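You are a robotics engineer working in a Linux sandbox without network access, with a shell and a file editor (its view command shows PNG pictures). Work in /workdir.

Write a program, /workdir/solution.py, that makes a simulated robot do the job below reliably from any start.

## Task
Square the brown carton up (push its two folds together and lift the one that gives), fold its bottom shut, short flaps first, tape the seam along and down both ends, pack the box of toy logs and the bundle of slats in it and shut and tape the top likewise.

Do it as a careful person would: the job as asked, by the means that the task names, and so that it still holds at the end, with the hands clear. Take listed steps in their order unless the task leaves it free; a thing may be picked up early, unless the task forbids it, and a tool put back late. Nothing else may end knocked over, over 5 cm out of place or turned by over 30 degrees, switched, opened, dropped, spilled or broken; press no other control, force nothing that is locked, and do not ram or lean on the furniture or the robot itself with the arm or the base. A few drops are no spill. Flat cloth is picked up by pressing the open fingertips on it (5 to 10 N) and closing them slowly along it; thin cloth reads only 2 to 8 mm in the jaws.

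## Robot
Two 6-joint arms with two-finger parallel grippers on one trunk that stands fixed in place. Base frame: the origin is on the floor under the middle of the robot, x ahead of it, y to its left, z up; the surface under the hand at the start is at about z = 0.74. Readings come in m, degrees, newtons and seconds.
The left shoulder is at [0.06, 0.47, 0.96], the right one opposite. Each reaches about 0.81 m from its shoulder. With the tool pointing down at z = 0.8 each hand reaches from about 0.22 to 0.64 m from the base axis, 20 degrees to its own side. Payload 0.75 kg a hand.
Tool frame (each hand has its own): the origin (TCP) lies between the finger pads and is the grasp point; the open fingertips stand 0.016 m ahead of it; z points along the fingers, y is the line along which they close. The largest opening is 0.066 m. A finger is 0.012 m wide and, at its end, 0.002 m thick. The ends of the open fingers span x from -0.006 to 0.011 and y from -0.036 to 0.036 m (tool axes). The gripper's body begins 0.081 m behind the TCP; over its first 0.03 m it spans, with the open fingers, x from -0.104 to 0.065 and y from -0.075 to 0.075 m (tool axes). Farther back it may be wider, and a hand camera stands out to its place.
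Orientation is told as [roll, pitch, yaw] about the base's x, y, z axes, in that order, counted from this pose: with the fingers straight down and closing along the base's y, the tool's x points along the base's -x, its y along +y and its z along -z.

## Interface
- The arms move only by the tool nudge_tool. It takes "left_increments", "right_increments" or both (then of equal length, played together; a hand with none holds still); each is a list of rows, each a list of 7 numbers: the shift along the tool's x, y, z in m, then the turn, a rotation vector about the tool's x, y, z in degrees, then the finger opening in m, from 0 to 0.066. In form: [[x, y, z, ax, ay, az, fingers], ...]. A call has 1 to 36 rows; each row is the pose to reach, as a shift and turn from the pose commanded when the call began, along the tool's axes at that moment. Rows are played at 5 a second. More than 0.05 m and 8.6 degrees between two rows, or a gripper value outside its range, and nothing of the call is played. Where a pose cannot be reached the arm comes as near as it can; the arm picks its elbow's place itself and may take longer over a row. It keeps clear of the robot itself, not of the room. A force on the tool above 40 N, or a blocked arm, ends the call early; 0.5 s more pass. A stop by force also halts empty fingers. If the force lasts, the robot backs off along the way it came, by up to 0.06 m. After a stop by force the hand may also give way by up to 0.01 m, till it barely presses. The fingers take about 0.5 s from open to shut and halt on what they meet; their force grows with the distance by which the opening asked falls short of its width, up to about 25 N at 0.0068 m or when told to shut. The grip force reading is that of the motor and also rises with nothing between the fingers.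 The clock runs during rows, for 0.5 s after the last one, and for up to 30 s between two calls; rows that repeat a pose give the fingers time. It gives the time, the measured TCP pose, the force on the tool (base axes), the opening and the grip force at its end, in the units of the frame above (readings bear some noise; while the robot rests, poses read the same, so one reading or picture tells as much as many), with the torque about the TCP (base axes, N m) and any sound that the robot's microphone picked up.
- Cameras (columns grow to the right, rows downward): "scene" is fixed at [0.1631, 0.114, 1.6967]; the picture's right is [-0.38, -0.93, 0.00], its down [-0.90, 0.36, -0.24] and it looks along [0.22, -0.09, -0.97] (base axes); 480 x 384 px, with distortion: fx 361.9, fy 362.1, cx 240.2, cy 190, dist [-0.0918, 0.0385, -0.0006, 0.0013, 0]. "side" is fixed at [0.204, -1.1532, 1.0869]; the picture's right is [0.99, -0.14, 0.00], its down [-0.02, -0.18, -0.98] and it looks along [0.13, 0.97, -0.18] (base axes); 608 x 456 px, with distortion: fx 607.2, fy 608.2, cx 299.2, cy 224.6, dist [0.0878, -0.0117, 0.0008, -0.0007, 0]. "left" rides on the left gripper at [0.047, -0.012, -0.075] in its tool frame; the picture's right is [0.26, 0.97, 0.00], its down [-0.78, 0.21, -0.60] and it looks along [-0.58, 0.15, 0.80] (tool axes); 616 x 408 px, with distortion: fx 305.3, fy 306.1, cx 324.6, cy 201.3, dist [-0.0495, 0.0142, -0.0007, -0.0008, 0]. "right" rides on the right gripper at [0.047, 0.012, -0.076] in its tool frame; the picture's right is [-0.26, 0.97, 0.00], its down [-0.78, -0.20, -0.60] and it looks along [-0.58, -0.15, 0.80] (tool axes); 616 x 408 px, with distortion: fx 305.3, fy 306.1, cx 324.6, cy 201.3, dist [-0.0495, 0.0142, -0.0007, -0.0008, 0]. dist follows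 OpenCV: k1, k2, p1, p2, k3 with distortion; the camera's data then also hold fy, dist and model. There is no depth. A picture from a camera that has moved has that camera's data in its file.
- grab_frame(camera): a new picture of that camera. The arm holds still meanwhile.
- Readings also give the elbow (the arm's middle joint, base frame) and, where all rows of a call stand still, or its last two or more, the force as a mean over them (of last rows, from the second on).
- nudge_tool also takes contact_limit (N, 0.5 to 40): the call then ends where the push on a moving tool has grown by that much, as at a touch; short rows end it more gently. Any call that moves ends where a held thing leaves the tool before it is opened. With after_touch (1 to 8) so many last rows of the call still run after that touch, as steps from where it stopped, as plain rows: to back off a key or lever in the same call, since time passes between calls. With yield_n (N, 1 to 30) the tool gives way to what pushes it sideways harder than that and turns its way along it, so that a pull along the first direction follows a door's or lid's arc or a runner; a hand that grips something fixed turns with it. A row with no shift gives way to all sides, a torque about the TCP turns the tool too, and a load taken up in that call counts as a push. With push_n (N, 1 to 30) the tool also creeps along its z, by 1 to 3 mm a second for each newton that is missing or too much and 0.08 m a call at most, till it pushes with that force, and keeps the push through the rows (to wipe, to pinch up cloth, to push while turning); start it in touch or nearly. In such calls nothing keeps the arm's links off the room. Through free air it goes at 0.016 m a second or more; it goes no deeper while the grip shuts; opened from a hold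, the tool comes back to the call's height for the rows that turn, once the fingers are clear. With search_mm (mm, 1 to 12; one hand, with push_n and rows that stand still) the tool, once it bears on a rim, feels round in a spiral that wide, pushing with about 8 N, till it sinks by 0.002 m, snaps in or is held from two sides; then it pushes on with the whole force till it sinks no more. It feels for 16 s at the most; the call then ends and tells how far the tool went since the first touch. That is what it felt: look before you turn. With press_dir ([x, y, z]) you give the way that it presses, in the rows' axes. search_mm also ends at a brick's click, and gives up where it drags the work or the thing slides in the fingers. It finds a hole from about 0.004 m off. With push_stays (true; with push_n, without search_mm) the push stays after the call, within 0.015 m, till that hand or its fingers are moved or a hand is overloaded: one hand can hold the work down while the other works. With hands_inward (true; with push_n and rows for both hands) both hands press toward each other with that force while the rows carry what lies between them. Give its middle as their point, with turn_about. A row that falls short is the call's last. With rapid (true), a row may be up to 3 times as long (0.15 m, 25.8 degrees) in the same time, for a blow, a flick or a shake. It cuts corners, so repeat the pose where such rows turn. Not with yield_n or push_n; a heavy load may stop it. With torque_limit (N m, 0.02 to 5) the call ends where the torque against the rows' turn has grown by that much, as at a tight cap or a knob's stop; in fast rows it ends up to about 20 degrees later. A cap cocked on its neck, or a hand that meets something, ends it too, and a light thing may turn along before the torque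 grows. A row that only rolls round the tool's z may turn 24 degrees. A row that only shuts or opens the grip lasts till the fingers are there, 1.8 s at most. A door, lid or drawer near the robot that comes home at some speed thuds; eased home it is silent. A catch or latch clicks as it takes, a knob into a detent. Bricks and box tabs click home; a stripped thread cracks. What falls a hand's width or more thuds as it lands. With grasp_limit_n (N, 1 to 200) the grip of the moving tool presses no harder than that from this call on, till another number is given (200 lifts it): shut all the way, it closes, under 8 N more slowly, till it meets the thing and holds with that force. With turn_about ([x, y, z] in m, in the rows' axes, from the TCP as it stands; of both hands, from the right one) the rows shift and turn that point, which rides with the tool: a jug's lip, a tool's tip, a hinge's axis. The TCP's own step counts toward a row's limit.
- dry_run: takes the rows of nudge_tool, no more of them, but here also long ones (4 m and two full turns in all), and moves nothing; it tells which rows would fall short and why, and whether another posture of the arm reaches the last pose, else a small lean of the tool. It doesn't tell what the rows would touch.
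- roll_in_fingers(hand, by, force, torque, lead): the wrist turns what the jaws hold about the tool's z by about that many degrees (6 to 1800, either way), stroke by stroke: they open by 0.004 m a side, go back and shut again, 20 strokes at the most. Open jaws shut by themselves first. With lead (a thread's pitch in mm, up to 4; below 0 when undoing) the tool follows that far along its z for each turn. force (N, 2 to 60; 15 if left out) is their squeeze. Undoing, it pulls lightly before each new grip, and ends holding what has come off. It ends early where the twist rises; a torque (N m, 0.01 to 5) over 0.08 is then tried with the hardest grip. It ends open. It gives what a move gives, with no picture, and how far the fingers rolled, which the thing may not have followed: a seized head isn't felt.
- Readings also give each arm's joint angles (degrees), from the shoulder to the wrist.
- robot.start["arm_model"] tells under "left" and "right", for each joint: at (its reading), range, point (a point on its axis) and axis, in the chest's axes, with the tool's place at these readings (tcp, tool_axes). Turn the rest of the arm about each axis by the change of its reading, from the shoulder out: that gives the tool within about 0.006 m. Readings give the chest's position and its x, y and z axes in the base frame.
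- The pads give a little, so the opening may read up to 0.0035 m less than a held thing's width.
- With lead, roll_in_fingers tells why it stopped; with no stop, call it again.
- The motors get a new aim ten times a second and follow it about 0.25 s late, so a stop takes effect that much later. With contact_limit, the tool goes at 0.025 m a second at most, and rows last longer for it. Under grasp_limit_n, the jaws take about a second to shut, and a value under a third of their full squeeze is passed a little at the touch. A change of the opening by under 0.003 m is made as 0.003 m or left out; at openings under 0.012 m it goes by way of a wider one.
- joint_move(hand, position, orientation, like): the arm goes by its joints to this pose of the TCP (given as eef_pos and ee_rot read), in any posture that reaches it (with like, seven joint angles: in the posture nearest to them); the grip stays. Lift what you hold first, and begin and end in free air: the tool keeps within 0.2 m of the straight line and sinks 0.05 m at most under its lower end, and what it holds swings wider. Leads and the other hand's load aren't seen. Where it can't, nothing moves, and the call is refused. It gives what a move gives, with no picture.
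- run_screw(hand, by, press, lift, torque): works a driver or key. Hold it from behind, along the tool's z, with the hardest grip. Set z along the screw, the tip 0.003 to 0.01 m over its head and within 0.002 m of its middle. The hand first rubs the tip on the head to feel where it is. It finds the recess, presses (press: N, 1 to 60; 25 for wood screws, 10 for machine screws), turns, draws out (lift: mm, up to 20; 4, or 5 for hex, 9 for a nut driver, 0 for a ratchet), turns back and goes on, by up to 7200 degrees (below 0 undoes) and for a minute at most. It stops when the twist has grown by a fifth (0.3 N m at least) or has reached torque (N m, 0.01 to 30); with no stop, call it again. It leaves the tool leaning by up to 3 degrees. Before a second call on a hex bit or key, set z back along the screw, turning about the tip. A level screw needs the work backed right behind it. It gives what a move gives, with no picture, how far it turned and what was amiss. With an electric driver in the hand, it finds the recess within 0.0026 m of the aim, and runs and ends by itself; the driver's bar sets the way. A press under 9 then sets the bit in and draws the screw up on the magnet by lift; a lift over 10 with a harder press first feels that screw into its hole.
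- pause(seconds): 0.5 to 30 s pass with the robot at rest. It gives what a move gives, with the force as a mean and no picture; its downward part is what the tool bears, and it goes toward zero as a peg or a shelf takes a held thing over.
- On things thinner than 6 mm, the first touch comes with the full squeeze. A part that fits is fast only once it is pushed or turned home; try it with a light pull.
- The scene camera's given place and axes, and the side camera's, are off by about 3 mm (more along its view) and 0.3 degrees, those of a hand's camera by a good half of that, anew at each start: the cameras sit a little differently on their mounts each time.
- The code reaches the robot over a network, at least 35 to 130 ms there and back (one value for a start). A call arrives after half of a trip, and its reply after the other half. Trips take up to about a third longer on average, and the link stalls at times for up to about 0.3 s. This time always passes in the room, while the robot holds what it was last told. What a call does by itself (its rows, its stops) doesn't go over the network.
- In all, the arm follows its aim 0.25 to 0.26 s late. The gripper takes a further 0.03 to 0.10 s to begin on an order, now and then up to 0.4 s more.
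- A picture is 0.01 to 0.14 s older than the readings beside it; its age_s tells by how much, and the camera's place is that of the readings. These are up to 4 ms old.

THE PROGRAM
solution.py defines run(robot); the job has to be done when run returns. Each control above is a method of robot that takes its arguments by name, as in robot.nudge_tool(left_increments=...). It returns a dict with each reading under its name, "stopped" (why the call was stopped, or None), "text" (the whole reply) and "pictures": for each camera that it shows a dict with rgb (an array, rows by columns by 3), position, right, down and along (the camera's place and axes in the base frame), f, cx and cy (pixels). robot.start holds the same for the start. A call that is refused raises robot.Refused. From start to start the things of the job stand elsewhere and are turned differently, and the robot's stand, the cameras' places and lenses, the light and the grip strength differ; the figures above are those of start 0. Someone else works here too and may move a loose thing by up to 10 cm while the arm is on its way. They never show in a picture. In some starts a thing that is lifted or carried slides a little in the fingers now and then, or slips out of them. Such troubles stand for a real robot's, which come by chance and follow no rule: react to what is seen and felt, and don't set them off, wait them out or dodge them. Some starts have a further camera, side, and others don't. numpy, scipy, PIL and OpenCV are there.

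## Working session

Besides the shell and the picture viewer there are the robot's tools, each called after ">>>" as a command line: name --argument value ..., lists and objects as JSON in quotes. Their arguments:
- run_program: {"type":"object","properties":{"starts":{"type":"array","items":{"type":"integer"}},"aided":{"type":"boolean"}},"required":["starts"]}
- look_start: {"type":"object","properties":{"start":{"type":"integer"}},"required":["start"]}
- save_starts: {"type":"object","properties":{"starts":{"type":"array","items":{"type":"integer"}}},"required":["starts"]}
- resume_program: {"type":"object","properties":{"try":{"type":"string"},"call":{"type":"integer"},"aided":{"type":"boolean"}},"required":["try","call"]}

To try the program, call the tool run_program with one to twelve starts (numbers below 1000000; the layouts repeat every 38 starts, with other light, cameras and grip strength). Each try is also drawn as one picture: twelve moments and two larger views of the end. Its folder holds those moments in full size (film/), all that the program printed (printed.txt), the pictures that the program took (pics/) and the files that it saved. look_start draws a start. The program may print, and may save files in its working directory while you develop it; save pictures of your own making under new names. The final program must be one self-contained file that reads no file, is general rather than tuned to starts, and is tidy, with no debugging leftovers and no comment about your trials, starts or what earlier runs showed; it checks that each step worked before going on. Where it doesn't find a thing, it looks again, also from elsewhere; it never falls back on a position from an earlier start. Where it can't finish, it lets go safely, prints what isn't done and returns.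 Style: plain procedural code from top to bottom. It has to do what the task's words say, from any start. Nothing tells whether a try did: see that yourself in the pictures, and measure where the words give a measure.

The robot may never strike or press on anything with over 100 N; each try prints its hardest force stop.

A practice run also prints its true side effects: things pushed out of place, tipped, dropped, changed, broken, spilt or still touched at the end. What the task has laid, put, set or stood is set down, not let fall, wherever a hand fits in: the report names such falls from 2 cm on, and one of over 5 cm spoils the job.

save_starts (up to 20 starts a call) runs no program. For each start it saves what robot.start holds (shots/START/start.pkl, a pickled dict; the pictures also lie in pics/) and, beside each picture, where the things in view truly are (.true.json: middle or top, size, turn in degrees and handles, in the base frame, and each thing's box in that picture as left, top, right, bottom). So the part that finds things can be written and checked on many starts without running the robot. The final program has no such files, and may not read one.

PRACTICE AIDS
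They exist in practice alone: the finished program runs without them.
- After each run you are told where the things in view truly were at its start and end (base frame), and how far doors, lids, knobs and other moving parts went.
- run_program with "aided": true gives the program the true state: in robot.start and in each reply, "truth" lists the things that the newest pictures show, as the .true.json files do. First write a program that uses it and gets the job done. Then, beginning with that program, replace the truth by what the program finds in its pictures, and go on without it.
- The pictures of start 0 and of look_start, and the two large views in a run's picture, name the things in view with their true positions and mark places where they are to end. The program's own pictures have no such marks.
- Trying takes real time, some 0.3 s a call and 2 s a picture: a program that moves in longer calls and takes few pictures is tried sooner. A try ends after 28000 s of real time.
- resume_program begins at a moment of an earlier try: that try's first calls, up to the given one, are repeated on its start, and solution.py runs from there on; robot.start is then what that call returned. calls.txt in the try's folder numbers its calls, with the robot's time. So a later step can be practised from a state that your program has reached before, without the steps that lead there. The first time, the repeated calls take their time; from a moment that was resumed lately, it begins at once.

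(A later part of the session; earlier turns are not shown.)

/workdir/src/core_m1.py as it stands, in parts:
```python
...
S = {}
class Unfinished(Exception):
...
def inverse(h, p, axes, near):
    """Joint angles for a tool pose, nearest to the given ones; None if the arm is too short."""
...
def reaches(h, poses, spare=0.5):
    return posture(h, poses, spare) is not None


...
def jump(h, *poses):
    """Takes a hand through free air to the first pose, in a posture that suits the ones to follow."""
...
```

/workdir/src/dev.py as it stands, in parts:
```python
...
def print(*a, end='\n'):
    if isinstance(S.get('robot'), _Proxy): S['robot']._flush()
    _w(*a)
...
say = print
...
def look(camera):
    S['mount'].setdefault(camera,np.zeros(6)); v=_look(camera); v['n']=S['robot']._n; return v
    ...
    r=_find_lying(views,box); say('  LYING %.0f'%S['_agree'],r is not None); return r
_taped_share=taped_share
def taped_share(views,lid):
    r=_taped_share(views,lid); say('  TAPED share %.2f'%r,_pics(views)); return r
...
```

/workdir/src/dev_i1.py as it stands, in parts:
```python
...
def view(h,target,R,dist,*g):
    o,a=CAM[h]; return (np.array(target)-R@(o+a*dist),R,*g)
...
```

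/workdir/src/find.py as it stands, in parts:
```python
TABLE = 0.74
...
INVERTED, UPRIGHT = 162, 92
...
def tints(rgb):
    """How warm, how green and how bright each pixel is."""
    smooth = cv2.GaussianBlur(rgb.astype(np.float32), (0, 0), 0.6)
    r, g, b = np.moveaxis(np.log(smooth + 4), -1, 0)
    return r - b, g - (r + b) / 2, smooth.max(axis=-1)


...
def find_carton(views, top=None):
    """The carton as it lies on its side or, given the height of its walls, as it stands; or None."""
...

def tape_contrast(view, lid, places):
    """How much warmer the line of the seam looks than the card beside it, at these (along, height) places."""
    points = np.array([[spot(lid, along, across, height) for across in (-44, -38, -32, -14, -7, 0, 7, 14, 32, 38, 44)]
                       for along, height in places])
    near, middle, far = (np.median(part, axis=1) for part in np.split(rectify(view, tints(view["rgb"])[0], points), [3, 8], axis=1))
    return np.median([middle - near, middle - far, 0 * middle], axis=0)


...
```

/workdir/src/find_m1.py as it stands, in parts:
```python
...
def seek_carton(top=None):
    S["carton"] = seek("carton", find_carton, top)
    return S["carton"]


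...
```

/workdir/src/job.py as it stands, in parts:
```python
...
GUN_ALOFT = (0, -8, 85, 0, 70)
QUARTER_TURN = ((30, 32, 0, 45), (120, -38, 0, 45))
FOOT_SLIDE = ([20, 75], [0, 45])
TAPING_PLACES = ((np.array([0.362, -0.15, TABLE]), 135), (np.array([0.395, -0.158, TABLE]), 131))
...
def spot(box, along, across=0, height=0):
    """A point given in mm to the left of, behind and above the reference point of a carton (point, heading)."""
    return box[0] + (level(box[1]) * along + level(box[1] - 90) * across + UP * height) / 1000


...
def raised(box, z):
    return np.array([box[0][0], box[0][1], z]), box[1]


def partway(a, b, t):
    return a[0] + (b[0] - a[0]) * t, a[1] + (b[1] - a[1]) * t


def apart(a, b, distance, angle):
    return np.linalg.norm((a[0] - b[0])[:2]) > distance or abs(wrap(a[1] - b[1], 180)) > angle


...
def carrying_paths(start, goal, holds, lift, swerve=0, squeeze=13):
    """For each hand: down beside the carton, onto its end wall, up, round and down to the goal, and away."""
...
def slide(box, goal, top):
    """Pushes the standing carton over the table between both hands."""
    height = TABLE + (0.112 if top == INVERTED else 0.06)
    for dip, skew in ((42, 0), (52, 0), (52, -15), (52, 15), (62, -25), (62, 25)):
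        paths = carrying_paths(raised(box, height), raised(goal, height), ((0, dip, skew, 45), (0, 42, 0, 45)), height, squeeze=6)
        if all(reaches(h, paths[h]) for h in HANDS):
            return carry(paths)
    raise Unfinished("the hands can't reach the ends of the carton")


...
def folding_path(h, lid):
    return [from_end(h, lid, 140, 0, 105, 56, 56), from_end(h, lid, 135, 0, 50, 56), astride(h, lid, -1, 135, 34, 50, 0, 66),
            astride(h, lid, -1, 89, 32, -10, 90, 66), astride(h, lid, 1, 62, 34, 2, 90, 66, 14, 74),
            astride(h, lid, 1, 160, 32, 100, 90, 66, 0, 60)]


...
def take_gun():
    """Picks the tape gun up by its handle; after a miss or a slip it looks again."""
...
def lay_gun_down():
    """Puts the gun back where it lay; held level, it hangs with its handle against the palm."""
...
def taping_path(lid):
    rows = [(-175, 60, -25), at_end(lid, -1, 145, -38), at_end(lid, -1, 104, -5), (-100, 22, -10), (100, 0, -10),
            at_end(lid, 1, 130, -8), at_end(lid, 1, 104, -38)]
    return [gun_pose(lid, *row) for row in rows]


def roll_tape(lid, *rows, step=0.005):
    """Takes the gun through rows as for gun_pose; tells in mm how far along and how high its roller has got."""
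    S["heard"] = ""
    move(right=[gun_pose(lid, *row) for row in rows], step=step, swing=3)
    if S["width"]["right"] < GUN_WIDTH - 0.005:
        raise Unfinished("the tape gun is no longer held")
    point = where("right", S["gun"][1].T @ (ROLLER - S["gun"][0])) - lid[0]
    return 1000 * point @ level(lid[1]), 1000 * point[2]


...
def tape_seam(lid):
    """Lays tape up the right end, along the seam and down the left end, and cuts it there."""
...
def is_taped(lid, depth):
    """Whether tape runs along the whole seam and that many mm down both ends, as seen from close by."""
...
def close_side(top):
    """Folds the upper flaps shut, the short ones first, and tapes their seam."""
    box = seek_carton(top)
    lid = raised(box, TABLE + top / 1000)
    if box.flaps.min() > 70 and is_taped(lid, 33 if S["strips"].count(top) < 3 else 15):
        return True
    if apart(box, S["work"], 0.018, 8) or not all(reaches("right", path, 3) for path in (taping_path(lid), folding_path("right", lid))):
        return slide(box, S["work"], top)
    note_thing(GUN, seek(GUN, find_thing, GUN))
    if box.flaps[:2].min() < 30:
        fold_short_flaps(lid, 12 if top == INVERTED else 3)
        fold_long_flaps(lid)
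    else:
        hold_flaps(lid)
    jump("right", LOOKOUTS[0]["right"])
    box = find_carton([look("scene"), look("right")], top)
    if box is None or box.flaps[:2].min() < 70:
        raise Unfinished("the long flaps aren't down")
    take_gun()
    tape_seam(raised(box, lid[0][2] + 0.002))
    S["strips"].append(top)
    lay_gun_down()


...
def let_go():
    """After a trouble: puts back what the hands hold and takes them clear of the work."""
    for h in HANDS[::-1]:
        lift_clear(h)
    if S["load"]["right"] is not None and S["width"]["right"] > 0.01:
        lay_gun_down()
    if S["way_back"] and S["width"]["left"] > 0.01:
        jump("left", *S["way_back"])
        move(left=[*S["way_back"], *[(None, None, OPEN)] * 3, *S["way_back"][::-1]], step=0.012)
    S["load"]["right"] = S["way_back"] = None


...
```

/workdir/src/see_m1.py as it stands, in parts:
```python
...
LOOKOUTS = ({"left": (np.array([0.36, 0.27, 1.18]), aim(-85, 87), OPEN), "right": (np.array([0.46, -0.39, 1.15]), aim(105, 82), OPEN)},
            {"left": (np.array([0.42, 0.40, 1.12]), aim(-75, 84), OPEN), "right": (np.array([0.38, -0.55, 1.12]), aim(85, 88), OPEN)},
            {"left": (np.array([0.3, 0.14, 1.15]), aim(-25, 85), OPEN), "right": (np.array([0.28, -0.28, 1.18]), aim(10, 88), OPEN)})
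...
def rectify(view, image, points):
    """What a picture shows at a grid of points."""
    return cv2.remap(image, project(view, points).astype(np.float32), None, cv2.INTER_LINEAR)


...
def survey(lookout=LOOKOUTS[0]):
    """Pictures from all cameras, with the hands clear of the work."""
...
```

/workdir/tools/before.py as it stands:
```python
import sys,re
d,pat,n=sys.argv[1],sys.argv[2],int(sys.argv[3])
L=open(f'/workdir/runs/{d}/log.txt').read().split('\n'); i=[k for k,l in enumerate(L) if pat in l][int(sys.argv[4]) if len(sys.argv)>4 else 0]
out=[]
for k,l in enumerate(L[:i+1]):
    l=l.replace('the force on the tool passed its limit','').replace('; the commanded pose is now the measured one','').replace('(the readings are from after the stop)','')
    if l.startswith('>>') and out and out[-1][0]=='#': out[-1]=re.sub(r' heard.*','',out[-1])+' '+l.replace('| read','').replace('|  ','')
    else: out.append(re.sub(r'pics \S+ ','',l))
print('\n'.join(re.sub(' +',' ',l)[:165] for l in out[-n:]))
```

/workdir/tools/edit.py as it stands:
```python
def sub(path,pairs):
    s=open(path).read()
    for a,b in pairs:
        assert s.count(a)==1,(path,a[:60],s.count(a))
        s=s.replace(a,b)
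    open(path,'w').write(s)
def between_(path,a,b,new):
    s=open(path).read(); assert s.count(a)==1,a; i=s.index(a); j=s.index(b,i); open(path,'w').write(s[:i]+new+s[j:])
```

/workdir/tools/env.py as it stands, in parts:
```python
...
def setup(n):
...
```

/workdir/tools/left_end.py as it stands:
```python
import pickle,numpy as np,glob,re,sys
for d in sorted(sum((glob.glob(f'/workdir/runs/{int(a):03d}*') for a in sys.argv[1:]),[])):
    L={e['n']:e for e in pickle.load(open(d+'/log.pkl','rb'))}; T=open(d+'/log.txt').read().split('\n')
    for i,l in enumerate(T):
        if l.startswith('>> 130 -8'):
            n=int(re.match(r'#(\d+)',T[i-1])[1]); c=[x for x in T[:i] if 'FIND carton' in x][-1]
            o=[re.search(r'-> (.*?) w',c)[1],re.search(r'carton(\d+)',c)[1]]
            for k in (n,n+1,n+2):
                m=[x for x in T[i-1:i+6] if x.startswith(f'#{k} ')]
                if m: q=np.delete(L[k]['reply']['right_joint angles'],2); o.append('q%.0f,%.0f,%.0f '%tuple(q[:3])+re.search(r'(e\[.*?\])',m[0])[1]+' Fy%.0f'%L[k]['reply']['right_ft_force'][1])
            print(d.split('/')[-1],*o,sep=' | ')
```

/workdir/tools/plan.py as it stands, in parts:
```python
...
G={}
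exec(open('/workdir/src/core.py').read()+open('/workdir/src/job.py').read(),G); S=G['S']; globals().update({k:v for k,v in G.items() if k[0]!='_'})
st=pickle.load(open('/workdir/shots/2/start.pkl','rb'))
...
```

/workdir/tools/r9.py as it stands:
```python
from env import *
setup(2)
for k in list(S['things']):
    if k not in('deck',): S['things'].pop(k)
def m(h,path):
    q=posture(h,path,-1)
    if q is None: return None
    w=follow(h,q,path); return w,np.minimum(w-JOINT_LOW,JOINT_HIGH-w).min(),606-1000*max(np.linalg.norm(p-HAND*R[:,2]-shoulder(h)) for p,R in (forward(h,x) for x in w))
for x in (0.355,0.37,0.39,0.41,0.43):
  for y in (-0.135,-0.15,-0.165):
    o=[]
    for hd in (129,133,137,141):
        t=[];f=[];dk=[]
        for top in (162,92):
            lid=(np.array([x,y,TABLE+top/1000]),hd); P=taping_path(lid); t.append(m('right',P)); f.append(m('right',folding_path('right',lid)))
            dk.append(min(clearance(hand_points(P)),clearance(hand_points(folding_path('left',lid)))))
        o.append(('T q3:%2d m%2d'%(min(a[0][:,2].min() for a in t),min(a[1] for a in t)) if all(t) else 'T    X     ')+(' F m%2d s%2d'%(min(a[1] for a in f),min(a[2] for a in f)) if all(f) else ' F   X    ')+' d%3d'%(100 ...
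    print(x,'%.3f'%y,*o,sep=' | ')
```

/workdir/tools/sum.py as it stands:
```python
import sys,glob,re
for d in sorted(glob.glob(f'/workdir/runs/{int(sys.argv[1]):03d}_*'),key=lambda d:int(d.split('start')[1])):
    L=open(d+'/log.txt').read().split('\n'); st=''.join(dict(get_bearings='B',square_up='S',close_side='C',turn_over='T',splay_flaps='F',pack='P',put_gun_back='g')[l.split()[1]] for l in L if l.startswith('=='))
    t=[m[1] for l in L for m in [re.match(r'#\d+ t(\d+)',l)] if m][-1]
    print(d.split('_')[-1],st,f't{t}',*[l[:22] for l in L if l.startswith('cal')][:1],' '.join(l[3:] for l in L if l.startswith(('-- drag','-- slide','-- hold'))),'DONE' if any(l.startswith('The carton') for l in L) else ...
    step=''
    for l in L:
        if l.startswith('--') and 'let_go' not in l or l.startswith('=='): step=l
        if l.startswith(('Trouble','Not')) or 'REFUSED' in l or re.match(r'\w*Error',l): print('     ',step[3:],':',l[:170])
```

```bash
cd /workdir/tools && python3 r9.py; cd ..; python3 tools/left_end.py 097 | cut -c1-170
```

```text
0.355 | -0.135 | T q3:32 m 2 F m25 s77 d -9 | T q3:50 m10 F m21 s63 d -9 | T q3:54 m14 F m17 s48 d -9 | T q3:39 m 6 F m13 s34 d -9
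0.355 | -0.150 | T q3:44 m 7 F m24 s81 d -9 | T q3:57 m13 F m21 s67 d -9 | T q3:53 m13 F m17 s53 d -9 | T q3:37 m 5 F m13 s39 d -9
0.355 | -0.165 | T q3:53 m11 F m24 s84 d -9 | T q3:64 m17 F m20 s70 d -9 | T q3:52 m13 F m17 s56 d -9 | T q3:36 m 4 F m13 s43 d -9
0.37 | -0.135 | T q3:34 m 3 F m23 s64 d -7 | T q3:51 m11 F m19 s50 d -9 | T q3:46 m10 F m15 s35 d -9 | T    X      F m10 s21 d -9
0.37 | -0.150 | T q3:45 m 8 F m22 s68 d -7 | T q3:59 m14 F m19 s54 d -9 | T q3:45 m 9 F m15 s40 d -9 | T    X      F m10 s26 d -9
0.37 | -0.165 | T q3:54 m12 F m22 s71 d -7 | T q3:57 m15 F m18 s57 d -9 | T q3:43 m 8 F m14 s43 d -9 | T    X      F m10 s30 d -9
0.39 | -0.135 | T q3:37 m 4 F m20 s47 d -7 | T q3:50 m11 F m15 s32 d -7 | T q3:30 m 2 F m10 s18 d -7 | T    X      F m 3 s 4 d -9
0.39 | -0.150 | T q3:47 m 9 F m19 s51 d -7 | T q3:49 m11 F m15 s36 d -7 | T q3:28 m 1 F m10 s22 d -7 | T    X      F m 4 s 8 d -9
0.39 | -0.165 | T q3:55 m12 F m19 s54 d -7 | T q3:47 m10 F m15 s39 d -7 | T    X      F m10 s25 d -7 | T    X      F m 5 s12 d -9
0.41 | -0.135 | T q3:38 m 4 F m16 s29 d -7 | T q3:37 m 5 F m10 s15 d -7 | T    X      F m 1 s 0 d -7 | T    X      F   X     d -7
0.41 | -0.150 | T q3:48 m 9 F m16 s33 d -7 | T q3:34 m 4 F m11 s18 d -7 | T    X      F m 3 s 4 d -7 | T    X      F   X     d -7
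0.41 | -0.165 | T q3:51 m12 F m16 s36 d -7 | T q3:32 m 2 F m11 s22 d -7 | T    X      F m 4 s 8 d -7 | T    X      F   X     d -7
0.43 | -0.135 | T q3:39 m 5 F m11 s12 d -7 | T    X      F   X     d -7 | T    X      F   X     d -7 | T    X      F   X     d -7
0.43 | -0.150 | T q3:40 m 7 F m11 s15 d -7 | T    X      F m 1 s 0 d -7 | T    X      F   X     d -7 | T    X      F   X     d -7
0.43 | -0.165 | T q3:38 m 6 F m11 s18 d -7 | T    X      F m 3 s 4 d -7 | T    X      F   X     d -7 | T    X      F   X     d -7
097_start1 | [ 356 -138] y129 | 162 | q102,57,44 e[0 0 -1] Fy-16 | q102,56,44 e[1 0 1] Fy18 | q102,54,48 e[1 0 1] Fy19
097_start1 | [ 353 -136] y135 | 92 | q105,55,60 e[0 0 -1] Fy-12 | q105,56,60 e[0 -1 -4] Fy12 | q105,54,63 e[-2 0 2] Fy14
097_start11 | [ 358 -133] y133 | 162 | q102,53,50 e[0 0 0] Fy-18 | q102,52,50 e[1 1 2] Fy21 | q102,51,53 e[0 1 3] Fy20
097_start11 | [ 351 -129] y131 | 92 | q101,66,37 e[0 -1 -1] Fy-21 | q101,66,37 e[0 1 0] Fy22 | q101,63,42 e[0 1 2] Fy23
097_start12 | [ 353 -135] y129 | 162 | q100,61,35 e[1 0 -1] Fy-18 | q100,61,37 e[0  0 -11] Fy30 | q99,61,40 e[0 0 0] Fy-12
097_start12 | [ 356 -142] y129 | 162 | q99,60,39 e[4  1 -11] Fy-18 | q99,59,40 e[3  1 -11] Fy22 | q99,57,44 e[3  2 -10] Fy14
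097_start12 | [ 359 -144] y130 | 162 | q100,56,46 e[2  2 -10] Fy-10 | q100,55,48 e[3  2 -12] Fy20 | q99,53,52 e[3  2 -11] Fy18
097_start12 | [ 356 -135] y135 | 92 | q102,55,61 e[0 -1 -1] Fy-13 | q102,55,61 e[0 -1 -2] Fy10 | q102,53,64 e[1 -1 0] Fy16
097_start15 | [ 355 -140] y131 | 162 | q98,54,48 e[0 0 -2] Fy-17 | q98,54,50 e[-1 0 -1] Fy19 | q98,52,53 e[-1 0 0] Fy20
097_start15 | [ 357 -136] y134 | 92 | q100,55,60 e[0 -1 -1] Fy-14 | q100,55,61 e[0 -1 -3] Fy13 | q99,54,63 e[0 0 0] Fy17
097_start18 | [ 353 -138] y129 | 162 | q98,57,43 e[2 0 -1] Fy-19 | q98,56,44 e[1 0 0] Fy22 | q98,54,47 e[0 1 2] Fy22
097_start18 | [ 356 -136] y135 | 92 | q101,53,64 e[0 -1 -1] Fy-13 | q101,53,65 e[0 -3 -6] Fy12 | q101,51,68 e[-1 -1 1] Fy16
097_start2 | [ 347 -134] y130 | 162 | q100,62,32 e[0 -1 -1] Fy-8 | q100,61,35 e[0  0 -13] Fy23 | q100,62,37 e[0 0 1] Fy-7
097_start2 | [ 347 -137] y129 | 162 | q100,58,40 e[-1 -1 -2] Fy-22 | q100,57,41 e[0 -1 1] Fy23 | q99,55,45 e[0 0 1] Fy23
097_start2 | [ 350 -133] y135 | 92 | q102,55,60 e[1 -1 -2] Fy-16 | q102,55,60 e[1 0 -2] Fy13 | q102,53,63 e[1 0 0] Fy19
097_start3 | [ 352 -136] y130 | 162 | q101,59,39 e[-1 0 -1] Fy-20 | q101,58,41 e[-1 0 0] Fy23 | q101,55,45 e[0 -1 1] Fy22
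097_start3 | [ 350 -138] y135 | 92 | q104,55,60 e[0 -2 -1] Fy-16 | q104,55,61 e[0 -1 -3] Fy11 | q103,54,63 e[1 1 0] Fy17
097_start32 | [ 386 -145] y130 | 162 | q97,53,51 e[-1 -1 -1] Fy-17 | q97,52,51 e[0 -1 1] Fy20 | q97,51,54 e[0 0 1] Fy19
097_start6 | [ 358 -137] y135 | 162 | q102,50,55 e[-1 -1 -3] Fy-15 | q102,49,56 e[-1 -1 1] Fy11 | q102,48,59 e[0 0 2] Fy17
097_start6 | [ 355 -133] y131 | 92 | q100,64,41 e[0 -1 -2] Fy-18 | q100,63,42 e[0 0 1] Fy22 | q100,61,46 e[0 1 3] Fy20
097_start8 | [ 353 -133] y131 | 162 | q100,56,44 e[-1 0 -2] Fy-18 | q100,56,45 e[-1 1 -2] Fy20 | q100,54,48 e[-1 1 -2] Fy20
097_start8 | [ 357 -135] y136 | 92 | q102,54,62 e[0 -1 -1] Fy-13 | q102,54,62 e[0 0 -1] Fy9 | q101,53,65 e[0 0 -1] Fy15
097_start8 | [ 357 -137] y136 | 92 | q102,54,62 e[2 1 0] Fy-13 | q102,54,63 e[2 -1 -5] Fy12 | q102,52,65 e[1 0 1] Fy16
```

```bash
cd /workdir && python3 tools/sum.py 097 | uniq -c | cut -c1-170 | grep -A6 -E "start(2|12) "; for s in 2 12; do grep -q "other arm" runs/097_start$s/log.txt && python3 tools/before.py 097_start$s "other arm" 12 | cut -c1-200; done
```

```text
      1 start2 BSSSCCCCgTTFFPPPPCCCg t841 cal 0.15 36 work [ 362 hold_flaps slide DONE
      1       tape_seam : Trouble: stopped in row 2 (right hand): the force on the tool passed its limit at 40 N (the readings are from after the stop); the commanded pos
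      1       tape_seam : Trouble while letting go: stopped in row 5 (right hand): the force on the tool passed its limit at 40 N (the readings are from after the stop); 
      1       tape_seam : Trouble while letting go: stopped in row 7 (right hand): the force on the tool passed its limit at 40 N (the readings are from after the stop); 
      1       lay_gun_down : Trouble while letting go: stopped in row 16 (left hand): the force on the tool passed its limit at 40 N (the readings are from after the stop
      1       close_side 162 : Trouble: stopped in row 4 (left hand): the force on the tool passed its limit at 40 N (the readings are from after the stop); the commanded
      1       lay_gun_down : Trouble while letting go: stopped in row 8 (right hand): the arm was blocked (hand on the other arm); the commanded pose is now the measured 
--
      1 start12 BSSSSSSSSCCCCgTTFFPPPPCCCg t1135 cal 0.14 36 work [ 362 drag_flat hold_flaps hold_flaps slide DONE
      4       open_tube : Trouble: a fingertip has ridden over its fold
      1       tape_seam : Trouble: stopped in row 2 (right hand): the force on the tool passed its limit at 40 N (the readings are from after the stop); the commanded pos
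      1       tape_seam : Trouble while letting go: stopped in row 6 (right hand): the force on the tool passed its limit at 40 N (the readings are from after the stop); 
      1       lay_gun_down : Trouble while letting go: stopped in row 18 (right hand): the arm was blocked; the commanded pose is now the measured one
      1 start15 BSSSSCCgTTFFPPPPPCCCg t737 cal 0.17 36 work [ 362 drag_flat drag_goods slide DONE
      1 start18 BSSSSSSCCgTTFFPPPPCCCg t803 cal 0.15 36 work [ 362 drag_flat slide DONE
#127 t271 | l [373 -60 1056] e[2 1 -4] a0.7 F[-10 13 -6] w0.0
-- lay_gun_down
#128 t274 | r [357 -90 1061] e[0 0 0] a0.2 F[-5 -13 -8] w21.8 stopped in row 16 (left hand): at 40 N 
Trouble while letting go: stopped in row 16 (left hand): at 40 N 
== close_side 162
#129 t276 | l [380 -6 1020] e[0 0 0] a0.1 F[-7 8 -4] w21.8 stopped in row 4 (left hand): at 40 N 
Trouble: stopped in row 4 (left hand): at 40 N 
-- let_go
#130 t277 | r [339 -76 1068] e[0 2 -8] a0.9 F[-5 -13 -10] w21.8
#131 t278 | l [384 0 1045] e[2 -2 -15] a1.0 F[-13 11 -16] w0.0
-- lay_gun_down
#132 t280 | r [382 -139 1077] e[0 0 0] a0.1 F[-6 -8 -10] w21.8 stopped in row 8 (right hand): the arm was blocked (hand on the other arm)
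```

```bash
cd /workdir && cat > /tmp/ed2.py <<'EOF'
import sys; sys.path.insert(0,'/workdir/tools')
from edit import *
J='/workdir/src/job.py'
sub(J,[
("QUARTER_TURN = ((30, 32, 0, 45), (120, -38, 0, 45))","QUARTER_TURN = ((42, 30, 0, 45), (132, -40, 0, 45))"),
('''    """Pushes the standing carton over the table between both hands."""
    height = TABLE + (0.112 if top == INVERTED else 0.06)
    for dip, skew in ((42, 0), (52, 0), (52, -15), (52, 15), (62, -25), (62, 25)):
        paths = carrying_paths(raised(box, height), raised(goal, height), ((0, dip, skew, 45), (0, 42, 0, 45)), height, squeeze=6)
''','''    """Pushes the standing carton over the table between both hands, which also sets its walls square."""
    height, shear = TABLE + (0.112 if top == INVERTED else 0.06), 90 - box.wall
    for dip, skew in ((42, 0), (52, 0), (52, -15), (52, 15), (62, -25), (62, 25)):
        holds = (0, dip, shear + skew, 45), (0, 42, -0.3 * shear, 45)
        paths = carrying_paths(raised(box, height), raised(goal, height), holds, height, squeeze=6 + 0.25 * abs(shear))
'''),
('''def roll_tape(lid,''','''def can_tape(lid, spare):
    """Whether the right arm gets along the seam without stretching so far that it gives way."""
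    path = taping_path(lid)
    return reaches("right", path, spare) and min(inverse("right", *pose, np.zeros(6))[2] for pose in path) > 31 + 3.5 * spare


def roll_tape(lid,'''),
('''    if box.flaps.min() > 70 and is_taped(lid, 33 if S["strips"].count(top) < 3 else 15):
        return True
    if apart(box, S["work"], 0.018, 8) or not all(reaches("right", path, 3) for path in (taping_path(lid), folding_path("right", lid))):
''','''    if looks_shut(survey()[2], lid) and is_taped(lid, 33 if S["strips"].count(top) < 3 else 15):
        return True
    if apart(box, S["work"], 0.02, 8) or box.wall < 76 or not (can_tape(lid, 3) and reaches("right", folding_path("right", lid), 3)):
'''),
('''    box = find_carton([look("scene"), look("right")], top)
    if box is None or box.flaps[:2].min() < 70:
        raise Unfinished("the long flaps aren't down")
    take_gun()
    tape_seam(raised(box, lid[0][2] + 0.002))
''','''    views = [look("scene"), look("right")]
    lid = raised(find_carton(views, top) or box, lid[0][2] + 0.002)
    if not looks_shut(views[1], lid):
        raise Unfinished("the long flaps aren't down")
    if not can_tape(lid, 1):
        raise Unfinished("the carton has drifted out of the tape gun's reach")
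    take_gun()
    tape_seam(lid)
'''),
('''    if S["load"]["right"] is not None and S["width"]["right"] > 0.01:
        lay_gun_down()''','''    if S["load"]["right"] is not None and S["width"]["right"] > 0.01:
        jump("left", LOOKOUTS[0]["left"])
        lay_gun_down()'''),
])
F='/workdir/src/find.py'
sub(F,[('''def tape_contrast(''','''def looks_shut(view, lid):
    """Whether the long flaps meet, so that the dark inside doesn't show between them."""
    points = np.array([[spot(lid, along, across, 2) for across in range(-56, 57, 4)] for along in range(-28, 29, 7)])
    bright = np.median(rectify(view, tints(view["rgb"])[2], points), axis=0)
    S["_agree"] = np.sort(bright[6:-6])[2] / np.percentile([*bright[:6], *bright[-6:]], 30)
    return np.sort(bright[6:-6])[2] > 0.8 * np.percentile([*bright[:6], *bright[-6:]], 30)


def tape_contrast(''')])
D='/workdir/src/dev.py'
sub(D,[("_taped_share=taped_share\n","""_looks_shut=looks_shut
def looks_shut(view,lid):
    r=_looks_shut(view,lid); say('  SHUT %.2f'%S['_agree'],view['n'],r); return r
_taped_share=taped_share
""")])
EOF
python3 /tmp/ed2.py; grep -n "def holds\|holds" src/job.py | head -20; sed -n 1,12p src/find.py | head -3; cat exp/m0.py; cat tools/build.py; cd tools; python3 - <<'EOF'
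from env import *
setup(2)
for far in (0,0.5,1):
    W=partway(*TAPING_PLACES,far)
    print(far,[[int(all(can_tape((np.array([W[0][0]+dx,W[0][1]+dy,TABLE+t/1000]),W[1]+dh),3) for t in (162,92))) for dh in (-6,-4,-2,0,2,4,6)] for dx,dy in ((0,0),(-.01,0),(.01,0),(0,.01),(0,-.01))])
EOF
```

```text
176:def carrying_paths(start, goal, holds, lift, swerve=0, squeeze=13):
181:        return clamp_pose(h, box, np.dot([1 - t, t], holds), gap, newtons)
240:        holds = (0, dip, shear + skew, 45), (0, 42, -0.3 * shear, 45)
241:        paths = carrying_paths(raised(box, height), raised(goal, height), holds, height, squeeze=6 + 0.25 * abs(shear))
329:def holds(h, width):
350:            if holds("right", GUN_WIDTH):
355:        if holds("right", GUN_WIDTH):
372:    if not holds("right", GUN_WIDTH):
600:    if not holds("left", width):


TABLE = 0.74

import sys,pickle,base64,glob,os
# build.py exp.py [try call]
src=''.join(open(f).read() for f in open('src/parts').read().split())
res='None'
if len(sys.argv)>2:
    d=glob.glob(f'runs/{int(sys.argv[2]):03d}_*')[0] if sys.argv[2].isdigit() else 'runs/'+sys.argv[2]
    L=pickle.load(open(d+'/log.pkl','rb'))
    n=int(sys.argv[3]) if len(sys.argv)>3 else L[-1]['n']
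    e=[x for x in L if x['n']==n][0]
    res=repr((n,base64.b64encode(pickle.dumps(e['S'])).decode()))
    open('.resume','w').write(os.path.basename(d)[:3])
    print('resume',os.path.basename(d),n)
open('solution.py','w').write(src+f'_RESUME={res}\n'+open('src/dev.py').read()+open(sys.argv[1]).read())
compile(open('solution.py').read(),'solution.py','exec')
0 [[1, 1, 1, 1, 1, 1, 0], [1, 1, 1, 1, 1, 1, 0], [1, 1, 1, 1, 1, 0, 0], [0, 1, 1, 1, 1, 1, 0], [1, 1, 1, 1, 1, 0, 0]]
0.5 [[0, 1, 1, 1, 1, 0, 0], [0, 1, 1, 1, 1, 1, 0], [1, 1, 1, 1, 0, 0, 0], [0, 1, 1, 1, 1, 0, 0], [1, 1, 1, 1, 1, 0, 0]]
1 [[0, 1, 1, 1, 1, 0, 0], [0, 1, 1, 1, 1, 1, 0], [0, 1, 1, 1, 0, 0, 0], [0, 0, 1, 1, 1, 0, 0], [1, 1, 1, 1, 1, 0, 0]]
```

```bash
cd /workdir && python3 - <<'EOF'
import sys; sys.path.insert(0,'/workdir/tools')
from edit import *
J='/workdir/src/job.py'
sub(J,[("def carrying_paths(start, goal, holds,","def carrying_paths(start, goal, clamps,"),("np.dot([1 - t, t], holds)","np.dot([1 - t, t], clamps)"),
("        holds = (0, dip,","        clamps = (0, dip,"),("raised(goal, height), holds,","raised(goal, height), clamps,")])
EOF
cat > exp/r1.py <<'EOF'
def experiment(robot):
    S['work']=TAPING_PLACES[1]
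    for _ in range(3):
        box=seek_carton(INVERTED)
        if box.wall>80: break
        slide(box,S['work'],INVERTED)
    seek_carton(INVERTED)
EOF
python3 tools/build.py exp/r1.py 097_start10 70; ls -d runs/097_start10; grep -n "^ *70\b" runs/097_start10/calls.txt | head -2
```

```text
resume 097_start10 70
runs/097_start10
70:70 126.8 s grab_frame
```

>>> resume_program --try "097_start10" --call 70 --aided true

```text
start 10: the program ran to its end; ended at 155 s after 20 calls; force stops 0; side effects: none; picture: runs/098_start10/film.png
truly, at the start (base frame, m): brown carton middle [0.487, -0.06, 0.742], turned -90.0 degrees; box of toy logs middle [0.408, 0.164, 0.761], turned -151.0 degrees; brown carton inside top [0.447, -0.06, 0.813], turned -90.0 degrees; bundle of slats middle [0.603, 0.158, 0.755], turned 6.0 degrees; brown carton front bottom flap middle [0.406, -0.06, 0.742], turned to 0.0 degrees (shut 90.0, open 0.0); brown carton left bottom flap middle [0.41, -0.025, 0.748], turned to 0.0 degrees (shut 90.0, open 0.0); brown carton back bottom flap middle [0.406, -0.2, 0.751], turned to 0.0 degrees (shut 90.0, open 0.0); brown carton left wall middle [0.487, -0.025, 0.748], turned to 2.0 degrees (shut 90.0, open 0.0); brown carton right bottom flap middle [0.41, -0.235, 0.744], turned to -0.0 degrees (shut 90.0, open 0.0); brown carton back wall middle [0.487, -0.2, 0.751], turned to 178.0 degrees (shut 90.0, open 0.0); brown carton right wall middle [0.487, -0.235, 0.744], turned to 2.0 degrees (shut 90.0, open 0.0); brown carton left top flap middle [0.564, -0.025, 0.748], turned to 0.0 degrees (shut 90.0, open 0.0); brown carton front top flap middle [0.568, -0.06, 0.742], turned to 0.0 degrees (shut 90.0, open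 0.0); brown carton back top flap middle [0.568, -0.2, 0.751], turned to 0.0 degrees (shut 90.0, open 0.0); brown carton right top flap middle [0.565, -0.235, 0.744], turned to -0.0 degrees (shut 90.0, open 0.0)
truly, at the end (base frame, m): brown carton middle [0.327, -0.185, 0.856], turned -43.0 degrees; box of toy logs middle [0.408, 0.164, 0.761], turned -151.0 degrees; brown carton inside top [0.375, -0.133, 0.896], turned -43.0 degrees; bundle of slats middle [0.603, 0.158, 0.755], turned 6.0 degrees; brown carton right bottom flap middle [0.457, -0.208, 0.934], turned to -0.0 degrees (shut 90.0, open 0.0); brown carton front bottom flap middle [0.327, -0.185, 0.938], turned to 0.3 degrees (shut 90.0, open 0.0); brown carton right wall middle [0.457, -0.208, 0.856], turned to 86.7 degrees (shut 90.0, open 0.0); brown carton back bottom flap middle [0.43, -0.085, 0.938], turned to 0.1 degrees (shut 90.0, open 0.0); red tape gun middle [0.506, -0.415, 0.769], turned 0.0 degrees; brown carton right top flap middle [0.457, -0.208, 0.779], turned to -0.0 degrees (shut 90.0, open 0.0); brown carton left bottom flap middle [0.3, -0.063, 0.934], turned to 0.0 degrees (shut 90.0, open 0.0); brown carton back wall middle [0.43, -0.085, 0.856], turned to 93.3 degrees (shut 90.0, open 0.0); brown carton front top flap middle [0.327, -0.185, 0.775], turned to 0.9 degrees (shut 90.0, open 0.0)
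truly, parts that move: brown carton front bottom flap turns from 90 (shut) to 0 (open) degrees: 0 at the start, 0 to 0.4 on the way, 0.3 at the end; brown carton left bottom flap turns from 90 (shut) to 0 (open) degrees: 0 at the start, 0 to 0 on the way, 0 at the end; brown carton back bottom flap turns from 90 (shut) to 0 (open) degrees: 0 at the start, 0 to 0.1 on the way, 0.1 at the end; brown carton left wall turns from 90 (shut) to 0 (open) degrees: 2 at the start, 2 to 135.1 on the way, 86.7 at the end; brown carton right bottom flap turns from 90 (shut) to 0 (open) degrees: -0 at the start, -0 to -0 on the way, -0 at the end; brown carton back wall turns from 90 (shut) to 0 (open) degrees: 178 at the start, 45 to 178 on the way, 93.3 at the end; brown carton right wall turns from 90 (shut) to 0 (open) degrees: 2 at the start, 2 to 135.1 on the way, 86.7 at the end; brown carton left top flap turns from 90 (shut) to 0 (open) degrees: 0 at the start, -1.3 to 0 on the way, -1.3 at the end
```

```bash
cd /workdir && cut -c1-180 runs/098_start10/log.txt; python3 tools/build.py exp/m0.py
```

```text
  FIND carton162 pics 71-73 [88/1/0 92/3/0 94/1/3] 1.7s -> [ 400 -127] y141 w62 f[-1 -2  4] err[2 2] -1.1 || bb=0 fb=0 lb=0 rb=-0 | C[ 398 -129  856] y142 logs[ 408  164  761 -151 
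-- slide
-- carry
#74 t132 | l [290 -30 1017] e[2 -1 14] a1.6 F[-1 0 2] w65.8
#75 t134 | l [289 -29 1014] e[1 0 12] a1.2 F[-2 1 2] w0.0
#76 t136 | r [510 -222 1008] e[-1 -1 2] a0.2 F[-14 -3 -3] w65.8
#80 t139 | l [284 -28 865] e[-4 1 2] a0.5 F[-1 -1 4] w0.0 | r [510 -220 867] e[-1 1 1] a0.1 F[4 1 3] w65.8
#81 t141 | l [308 -47 865] e[-1 -1 2] a0.7 F[-14 15  3] w0.0 | r [492 -205 866] e[3 -1 0] a0.6 F[22 -5 -3] w65.8
#82 t144 | l [313 -66 865] e[-5 -3 3] a0.4 F[-14 19  4] w0.0 | r [478 -248 866] e[4 0 0] a1.6 F[-1 -10  3] w66.1
#83 t146 | l [299 -43 863] e[-1 0 0] a0.4 F[4 -9 -6] w0.0 | r [492 -267 866] e[0 1 0] a0.2 F[-16 -2  1] w65.8
#84 t148 | l [299 -44 1004] e[-1 -1 -1] a0.3 F[0 -1 -4] w0.0 | r [492 -268 1009] e[0 0 0] a0.1 F[-5 -1 -5] w65.8
#85 t151 | l [359 270 1179] e[-1 0 -1] a0.5 F[-5 2 -7] w0.0
#86 t153 | l [359 270 1180] e[-1 0 0] a0.2 F[-2 0 -1] w66.1
#87 t155 | r [458 -389 1152] e[-2 1 2] a0.2 F[-2 -2 -6] w65.8
  FIND carton162 pics 88-90 [85/2/0 92/3/1 91/3/0] 1.3s -> [ 381 -134] y137 w86 f[ 1 -1  3] err[3 1] 0.0 || bb=0 fb=0 lb=0 rb=-0 ft=1 | C[ 378 -135  856] y137
  FIND carton162 pics 88-90 [85/2/0 92/3/1 91/3/0] 1.3s -> [ 381 -134] y137 w86 f[ 1 -1  3] err[3 1] 0.0 || bb=0 fb=0 lb=0 rb=-0 ft=1 | C[ 378 -135  856] y137
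```

>>> run_program --starts '[0,4,5,7,9,13,14,16,17,19,20,32]' --aided true

```text
start 0: the program ran to its end; ended at 723 s after 368 calls; force stops 0; side effects: none; picture: runs/099_start0/film.png
truly, at the start (base frame, m): brown carton middle [0.377, -0.025, 0.742], turned -85.0 degrees; box of toy logs middle [0.342, 0.185, 0.761], turned 74.0 degrees; brown carton inside top [0.338, -0.028, 0.813], turned -85.0 degrees; bundle of slats middle [0.563, 0.203, 0.755], turned 174.0 degrees; brown carton back bottom flap middle [0.307, -0.171, 0.751], turned to 0.0 degrees (shut 90.0, open 0.0); brown carton back wall middle [0.388, -0.165, 0.751], turned to 178.0 degrees (shut 90.0, open 0.0); brown carton front bottom flap middle [0.296, -0.032, 0.742], turned to 0.0 degrees (shut 90.0, open 0.0); brown carton right bottom flap middle [0.314, -0.206, 0.744], turned to -0.0 degrees (shut 90.0, open 0.0); brown carton right wall middle [0.391, -0.2, 0.744], turned to 2.0 degrees (shut 90.0, open 0.0); brown carton left bottom flap middle [0.297, 0.004, 0.748], turned to 0.0 degrees (shut 90.0, open 0.0); brown carton left wall middle [0.374, 0.01, 0.748], turned to 2.0 degrees (shut 90.0, open 0.0); brown carton back top flap middle [0.469, -0.158, 0.751], turned to 0.0 degrees (shut 90.0, open 0.0); brown carton right top flap middle [0.468, -0.194, 0.744], turned to -0.0 degrees (shut 90.0, open 0.0); brown carton front top flap middle [0.458, -0.019, 0.742], turned to 0.0 degrees (shut 90.0, open 0.0); brown carton left top flap middle [0.451, 0.016, 0.748], turned to 0.0 degrees (shut 90.0, open 0.0); carton leaflet middle [0.663, -0.061, 0.873], turned -84.0 degrees
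truly, at the end (base frame, m): brown carton middle [0.402, -0.098, 0.787], turned -44.0 degrees; box of toy logs middle [0.363, -0.164, 0.768], turned 135.0 degrees; brown carton inside top [0.352, -0.15, 0.748], turned -44.0 degrees; bundle of slats middle [0.363, -0.161, 0.804], turned 136.0 degrees; brown carton right top flap middle [0.403, -0.197, 0.829], turned to 89.9 degrees (shut 90.0, open 0.0); red tape gun middle [0.467, -0.41, 0.769], turned -5.0 degrees; brown carton right wall middle [0.428, -0.222, 0.787], turned to 92.1 degrees (shut 90.0, open 0.0); brown carton back top flap middle [0.324, -0.173, 0.833], turned to 89.9 degrees (shut 90.0, open 0.0); brown carton front top flap middle [0.377, -0.124, 0.833], turned to 90.2 degrees (shut 90.0, open 0.0); brown carton back wall middle [0.299, -0.199, 0.787], turned to 87.9 degrees (shut 90.0, open 0.0)
truly, parts that move: brown carton back bottom flap turns from 90 (shut) to 0 (open) degrees: 0 at the start, 0 to 90.3 on the way, 90 at the end; brown carton back wall turns from 90 (shut) to 0 (open) degrees: 178 at the start, 45 to 178 on the way, 87.9 at the end; brown carton front bottom flap turns from 90 (shut) to 0 (open) degrees: 0 at the start, 0 to 90.4 on the way, 90 at the end; brown carton right bottom flap turns from 90 (shut) to 0 (open) degrees: -0 at the start, -0 to 117 on the way, 89.7 at the end; brown carton right wall turns from 90 (shut) to 0 (open) degrees: 2 at the start, 2 to 135 on the way, 92.1 at the end; brown carton left bottom flap turns from 90 (shut) to 0 (open) degrees: 0 at the start, 0 to 124.2 on the way, 89.7 at the end; brown carton left wall turns from 90 (shut) to 0 (open) degrees: 2 at the start, 2 to 135 on the way, 92.1 at the end; brown carton back top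 flap turns from 90 (shut) to 0 (open) degrees: 0 at the start, -38.4 to 90.4 on the way, 89.9 at the end

start 4: the program ran to its end; ended at 745 s after 387 calls; force stops 0; side effects: none; picture: runs/099_start4/film.png
truly, at the start (base frame, m): brown carton middle [0.465, -0.077, 0.742], turned -105.0 degrees; box of toy logs middle [0.419, 0.133, 0.761], turned -147.0 degrees; brown carton inside top [0.427, -0.067, 0.813], turned -105.0 degrees; bundle of slats middle [0.667, 0.146, 0.755], turned 178.0 degrees; brown carton back bottom flap middle [0.35, -0.191, 0.751], turned to 0.0 degrees (shut 90.0, open 0.0); brown carton front bottom flap middle [0.387, -0.056, 0.742], turned to 0.0 degrees (shut 90.0, open 0.0); brown carton left bottom flap middle [0.4, -0.023, 0.748], turned to 0.0 degrees (shut 90.0, open 0.0); brown carton right bottom flap middle [0.345, -0.226, 0.744], turned to -0.0 degrees (shut 90.0, open 0.0); brown carton back wall middle [0.429, -0.212, 0.751], turned to 178.0 degrees (shut 90.0, open 0.0); brown carton left wall middle [0.474, -0.043, 0.748], turned to 2.0 degrees (shut 90.0, open 0.0); brown carton back top flap middle [0.507, -0.234, 0.751], turned to 0.0 degrees (shut 90.0, open 0.0); brown carton front top flap middle [0.544, -0.099, 0.742], turned to 0.0 degrees (shut 90.0, open 0.0); brown carton left top flap middle [0.549, -0.064, 0.748], turned to 0.0 degrees (shut 90.0, open 0.0); red tape gun middle [0.462, -0.408, 0.769], turned -1.0 degrees; carton leaflet middle [0.741, -0.13, 0.873], turned -90.0 degrees
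truly, at the end (base frame, m): brown carton middle [0.401, -0.093, 0.787], turned -43.0 degrees; box of toy logs middle [0.363, -0.156, 0.768], turned -43.0 degrees; brown carton inside top [0.351, -0.145, 0.748], turned -43.0 degrees; bundle of slats middle [0.362, -0.154, 0.804], turned 137.0 degrees; brown carton right top flap middle [0.402, -0.191, 0.829], turned to 89.8 degrees (shut 90.0, open 0.0); red tape gun middle [0.454, -0.402, 0.769], turned 0.0 degrees; brown carton right wall middle [0.427, -0.216, 0.787], turned to 92.1 degrees (shut 90.0, open 0.0); brown carton back top flap middle [0.323, -0.168, 0.833], turned to 89.9 degrees (shut 90.0, open 0.0); brown carton front top flap middle [0.376, -0.119, 0.833], turned to 90.2 degrees (shut 90.0, open 0.0); brown carton back wall middle [0.298, -0.194, 0.787], turned to 87.9 degrees (shut 90.0, open 0.0)
truly, parts that move: brown carton back bottom flap turns from 90 (shut) to 0 (open) degrees: 0 at the start, 0 to 90.3 on the way, 90 at the end; brown carton front bottom flap turns from 90 (shut) to 0 (open) degrees: 0 at the start, 0 to 90.4 on the way, 90 at the end; brown carton left bottom flap turns from 90 (shut) to 0 (open) degrees: 0 at the start, 0 to 122.7 on the way, 89.7 at the end; brown carton right bottom flap turns from 90 (shut) to 0 (open) degrees: -0 at the start, -0 to 117.5 on the way, 89.7 at the end; brown carton back wall turns from 90 (shut) to 0 (open) degrees: 178 at the start, 45 to 178 on the way, 87.9 at the end; brown carton left wall turns from 90 (shut) to 0 (open) degrees: 2 at the start, 2 to 135.1 on the way, 92.1 at the end; brown carton back top flap turns from 90 (shut) to 0 (open) degrees: 0 at the start, -40 to 90.4 on the way, 89.9 at the end; brown carton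 front top flap turns from 90 (shut) to 0 (open) degrees: 0 at the start, -40.7 to 90.3 on the way, 90.2 at the end

start 5: the program ran to its end; ended at 789 s after 400 calls; force stops 0; side effects: none; picture: runs/099_start5/film.png
truly, at the start (base frame, m): brown carton middle [0.414, -0.074, 0.742], turned -90.0 degrees; box of toy logs middle [0.32, 0.132, 0.761], turned 108.0 degrees; brown carton inside top [0.375, -0.074, 0.813], turned -90.0 degrees; bundle of slats middle [0.465, 0.156, 0.755], turned -12.0 degrees; brown carton back bottom flap middle [0.334, -0.214, 0.751], turned to 0.0 degrees (shut 90.0, open 0.0); brown carton front bottom flap middle [0.333, -0.074, 0.742], turned to 0.0 degrees (shut 90.0, open 0.0); brown carton right bottom flap middle [0.338, -0.249, 0.744], turned to -0.0 degrees (shut 90.0, open 0.0); brown carton back wall middle [0.416, -0.213, 0.751], turned to 178.0 degrees (shut 90.0, open 0.0); brown carton left bottom flap middle [0.337, -0.039, 0.748], turned to 0.0 degrees (shut 90.0, open 0.0); brown carton right wall middle [0.416, -0.249, 0.744], turned to 2.0 degrees (shut 90.0, open 0.0); brown carton left wall middle [0.414, -0.038, 0.748], turned to 2.0 degrees (shut 90.0, open 0.0); brown carton back top flap middle [0.497, -0.213, 0.751], turned to 0.0 degrees (shut 90.0, open 0.0); brown carton right top flap middle [0.493, -0.248, 0.744], turned to -0.0 degrees (shut 90.0, open 0.0); brown carton front top flap middle [0.496, -0.073, 0.742], turned to 0.0 degrees (shut 90.0, open 0.0); brown carton left top flap middle [0.491, -0.038, 0.748], turned to 0.0 degrees (shut 90.0, open 0.0); red tape gun middle [0.442, -0.448, 0.769], turned 11.0 degrees
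truly, at the end (base frame, m): brown carton middle [0.403, -0.096, 0.787], turned -43.0 degrees; box of toy logs middle [0.361, -0.158, 0.768], turned 136.0 degrees; brown carton inside top [0.354, -0.149, 0.748], turned -43.0 degrees; bundle of slats middle [0.36, -0.16, 0.804], turned -44.0 degrees; brown carton right top flap middle [0.405, -0.194, 0.829], turned to 89.9 degrees (shut 90.0, open 0.0); red tape gun middle [0.427, -0.446, 0.769], turned 13.0 degrees; brown carton right wall middle [0.429, -0.22, 0.787], turned to 92.4 degrees (shut 90.0, open 0.0); brown carton back top flap middle [0.325, -0.171, 0.833], turned to 90.0 degrees (shut 90.0, open 0.0); brown carton front top flap middle [0.379, -0.122, 0.833], turned to 90.3 degrees (shut 90.0, open 0.0); brown carton back wall middle [0.3, -0.197, 0.787], turned to 87.6 degrees (shut 90.0, open 0.0)
truly, parts that move: brown carton back bottom flap turns from 90 (shut) to 0 (open) degrees: 0 at the start, 0 to 90.3 on the way, 90 at the end; brown carton front bottom flap turns from 90 (shut) to 0 (open) degrees: 0 at the start, 0 to 90.4 on the way, 90 at the end; brown carton right bottom flap turns from 90 (shut) to 0 (open) degrees: -0 at the start, -0 to 117.8 on the way, 89.7 at the end; brown carton back wall turns from 90 (shut) to 0 (open) degrees: 178 at the start, 45 to 178 on the way, 87.6 at the end; brown carton left bottom flap turns from 90 (shut) to 0 (open) degrees: 0 at the start, 0 to 125.6 on the way, 89.7 at the end; brown carton right wall turns from 90 (shut) to 0 (open) degrees: 2 at the start, 2 to 135 on the way, 92.4 at the end; brown carton left wall turns from 90 (shut) to 0 (open) degrees: 2 at the start, 2 to 135 on the way, 92.4 at the end; brown carton back top flap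 turns from 90 (shut) to 0 (open) degrees: 0 at the start, -39.6 to 90.4 on the way, 90 at the end

start 7: the program ran to its end; ended at 934 s after 498 calls; force stops 1, the hardest at 40 N; side effects: none; picture: runs/099_start7/film.png
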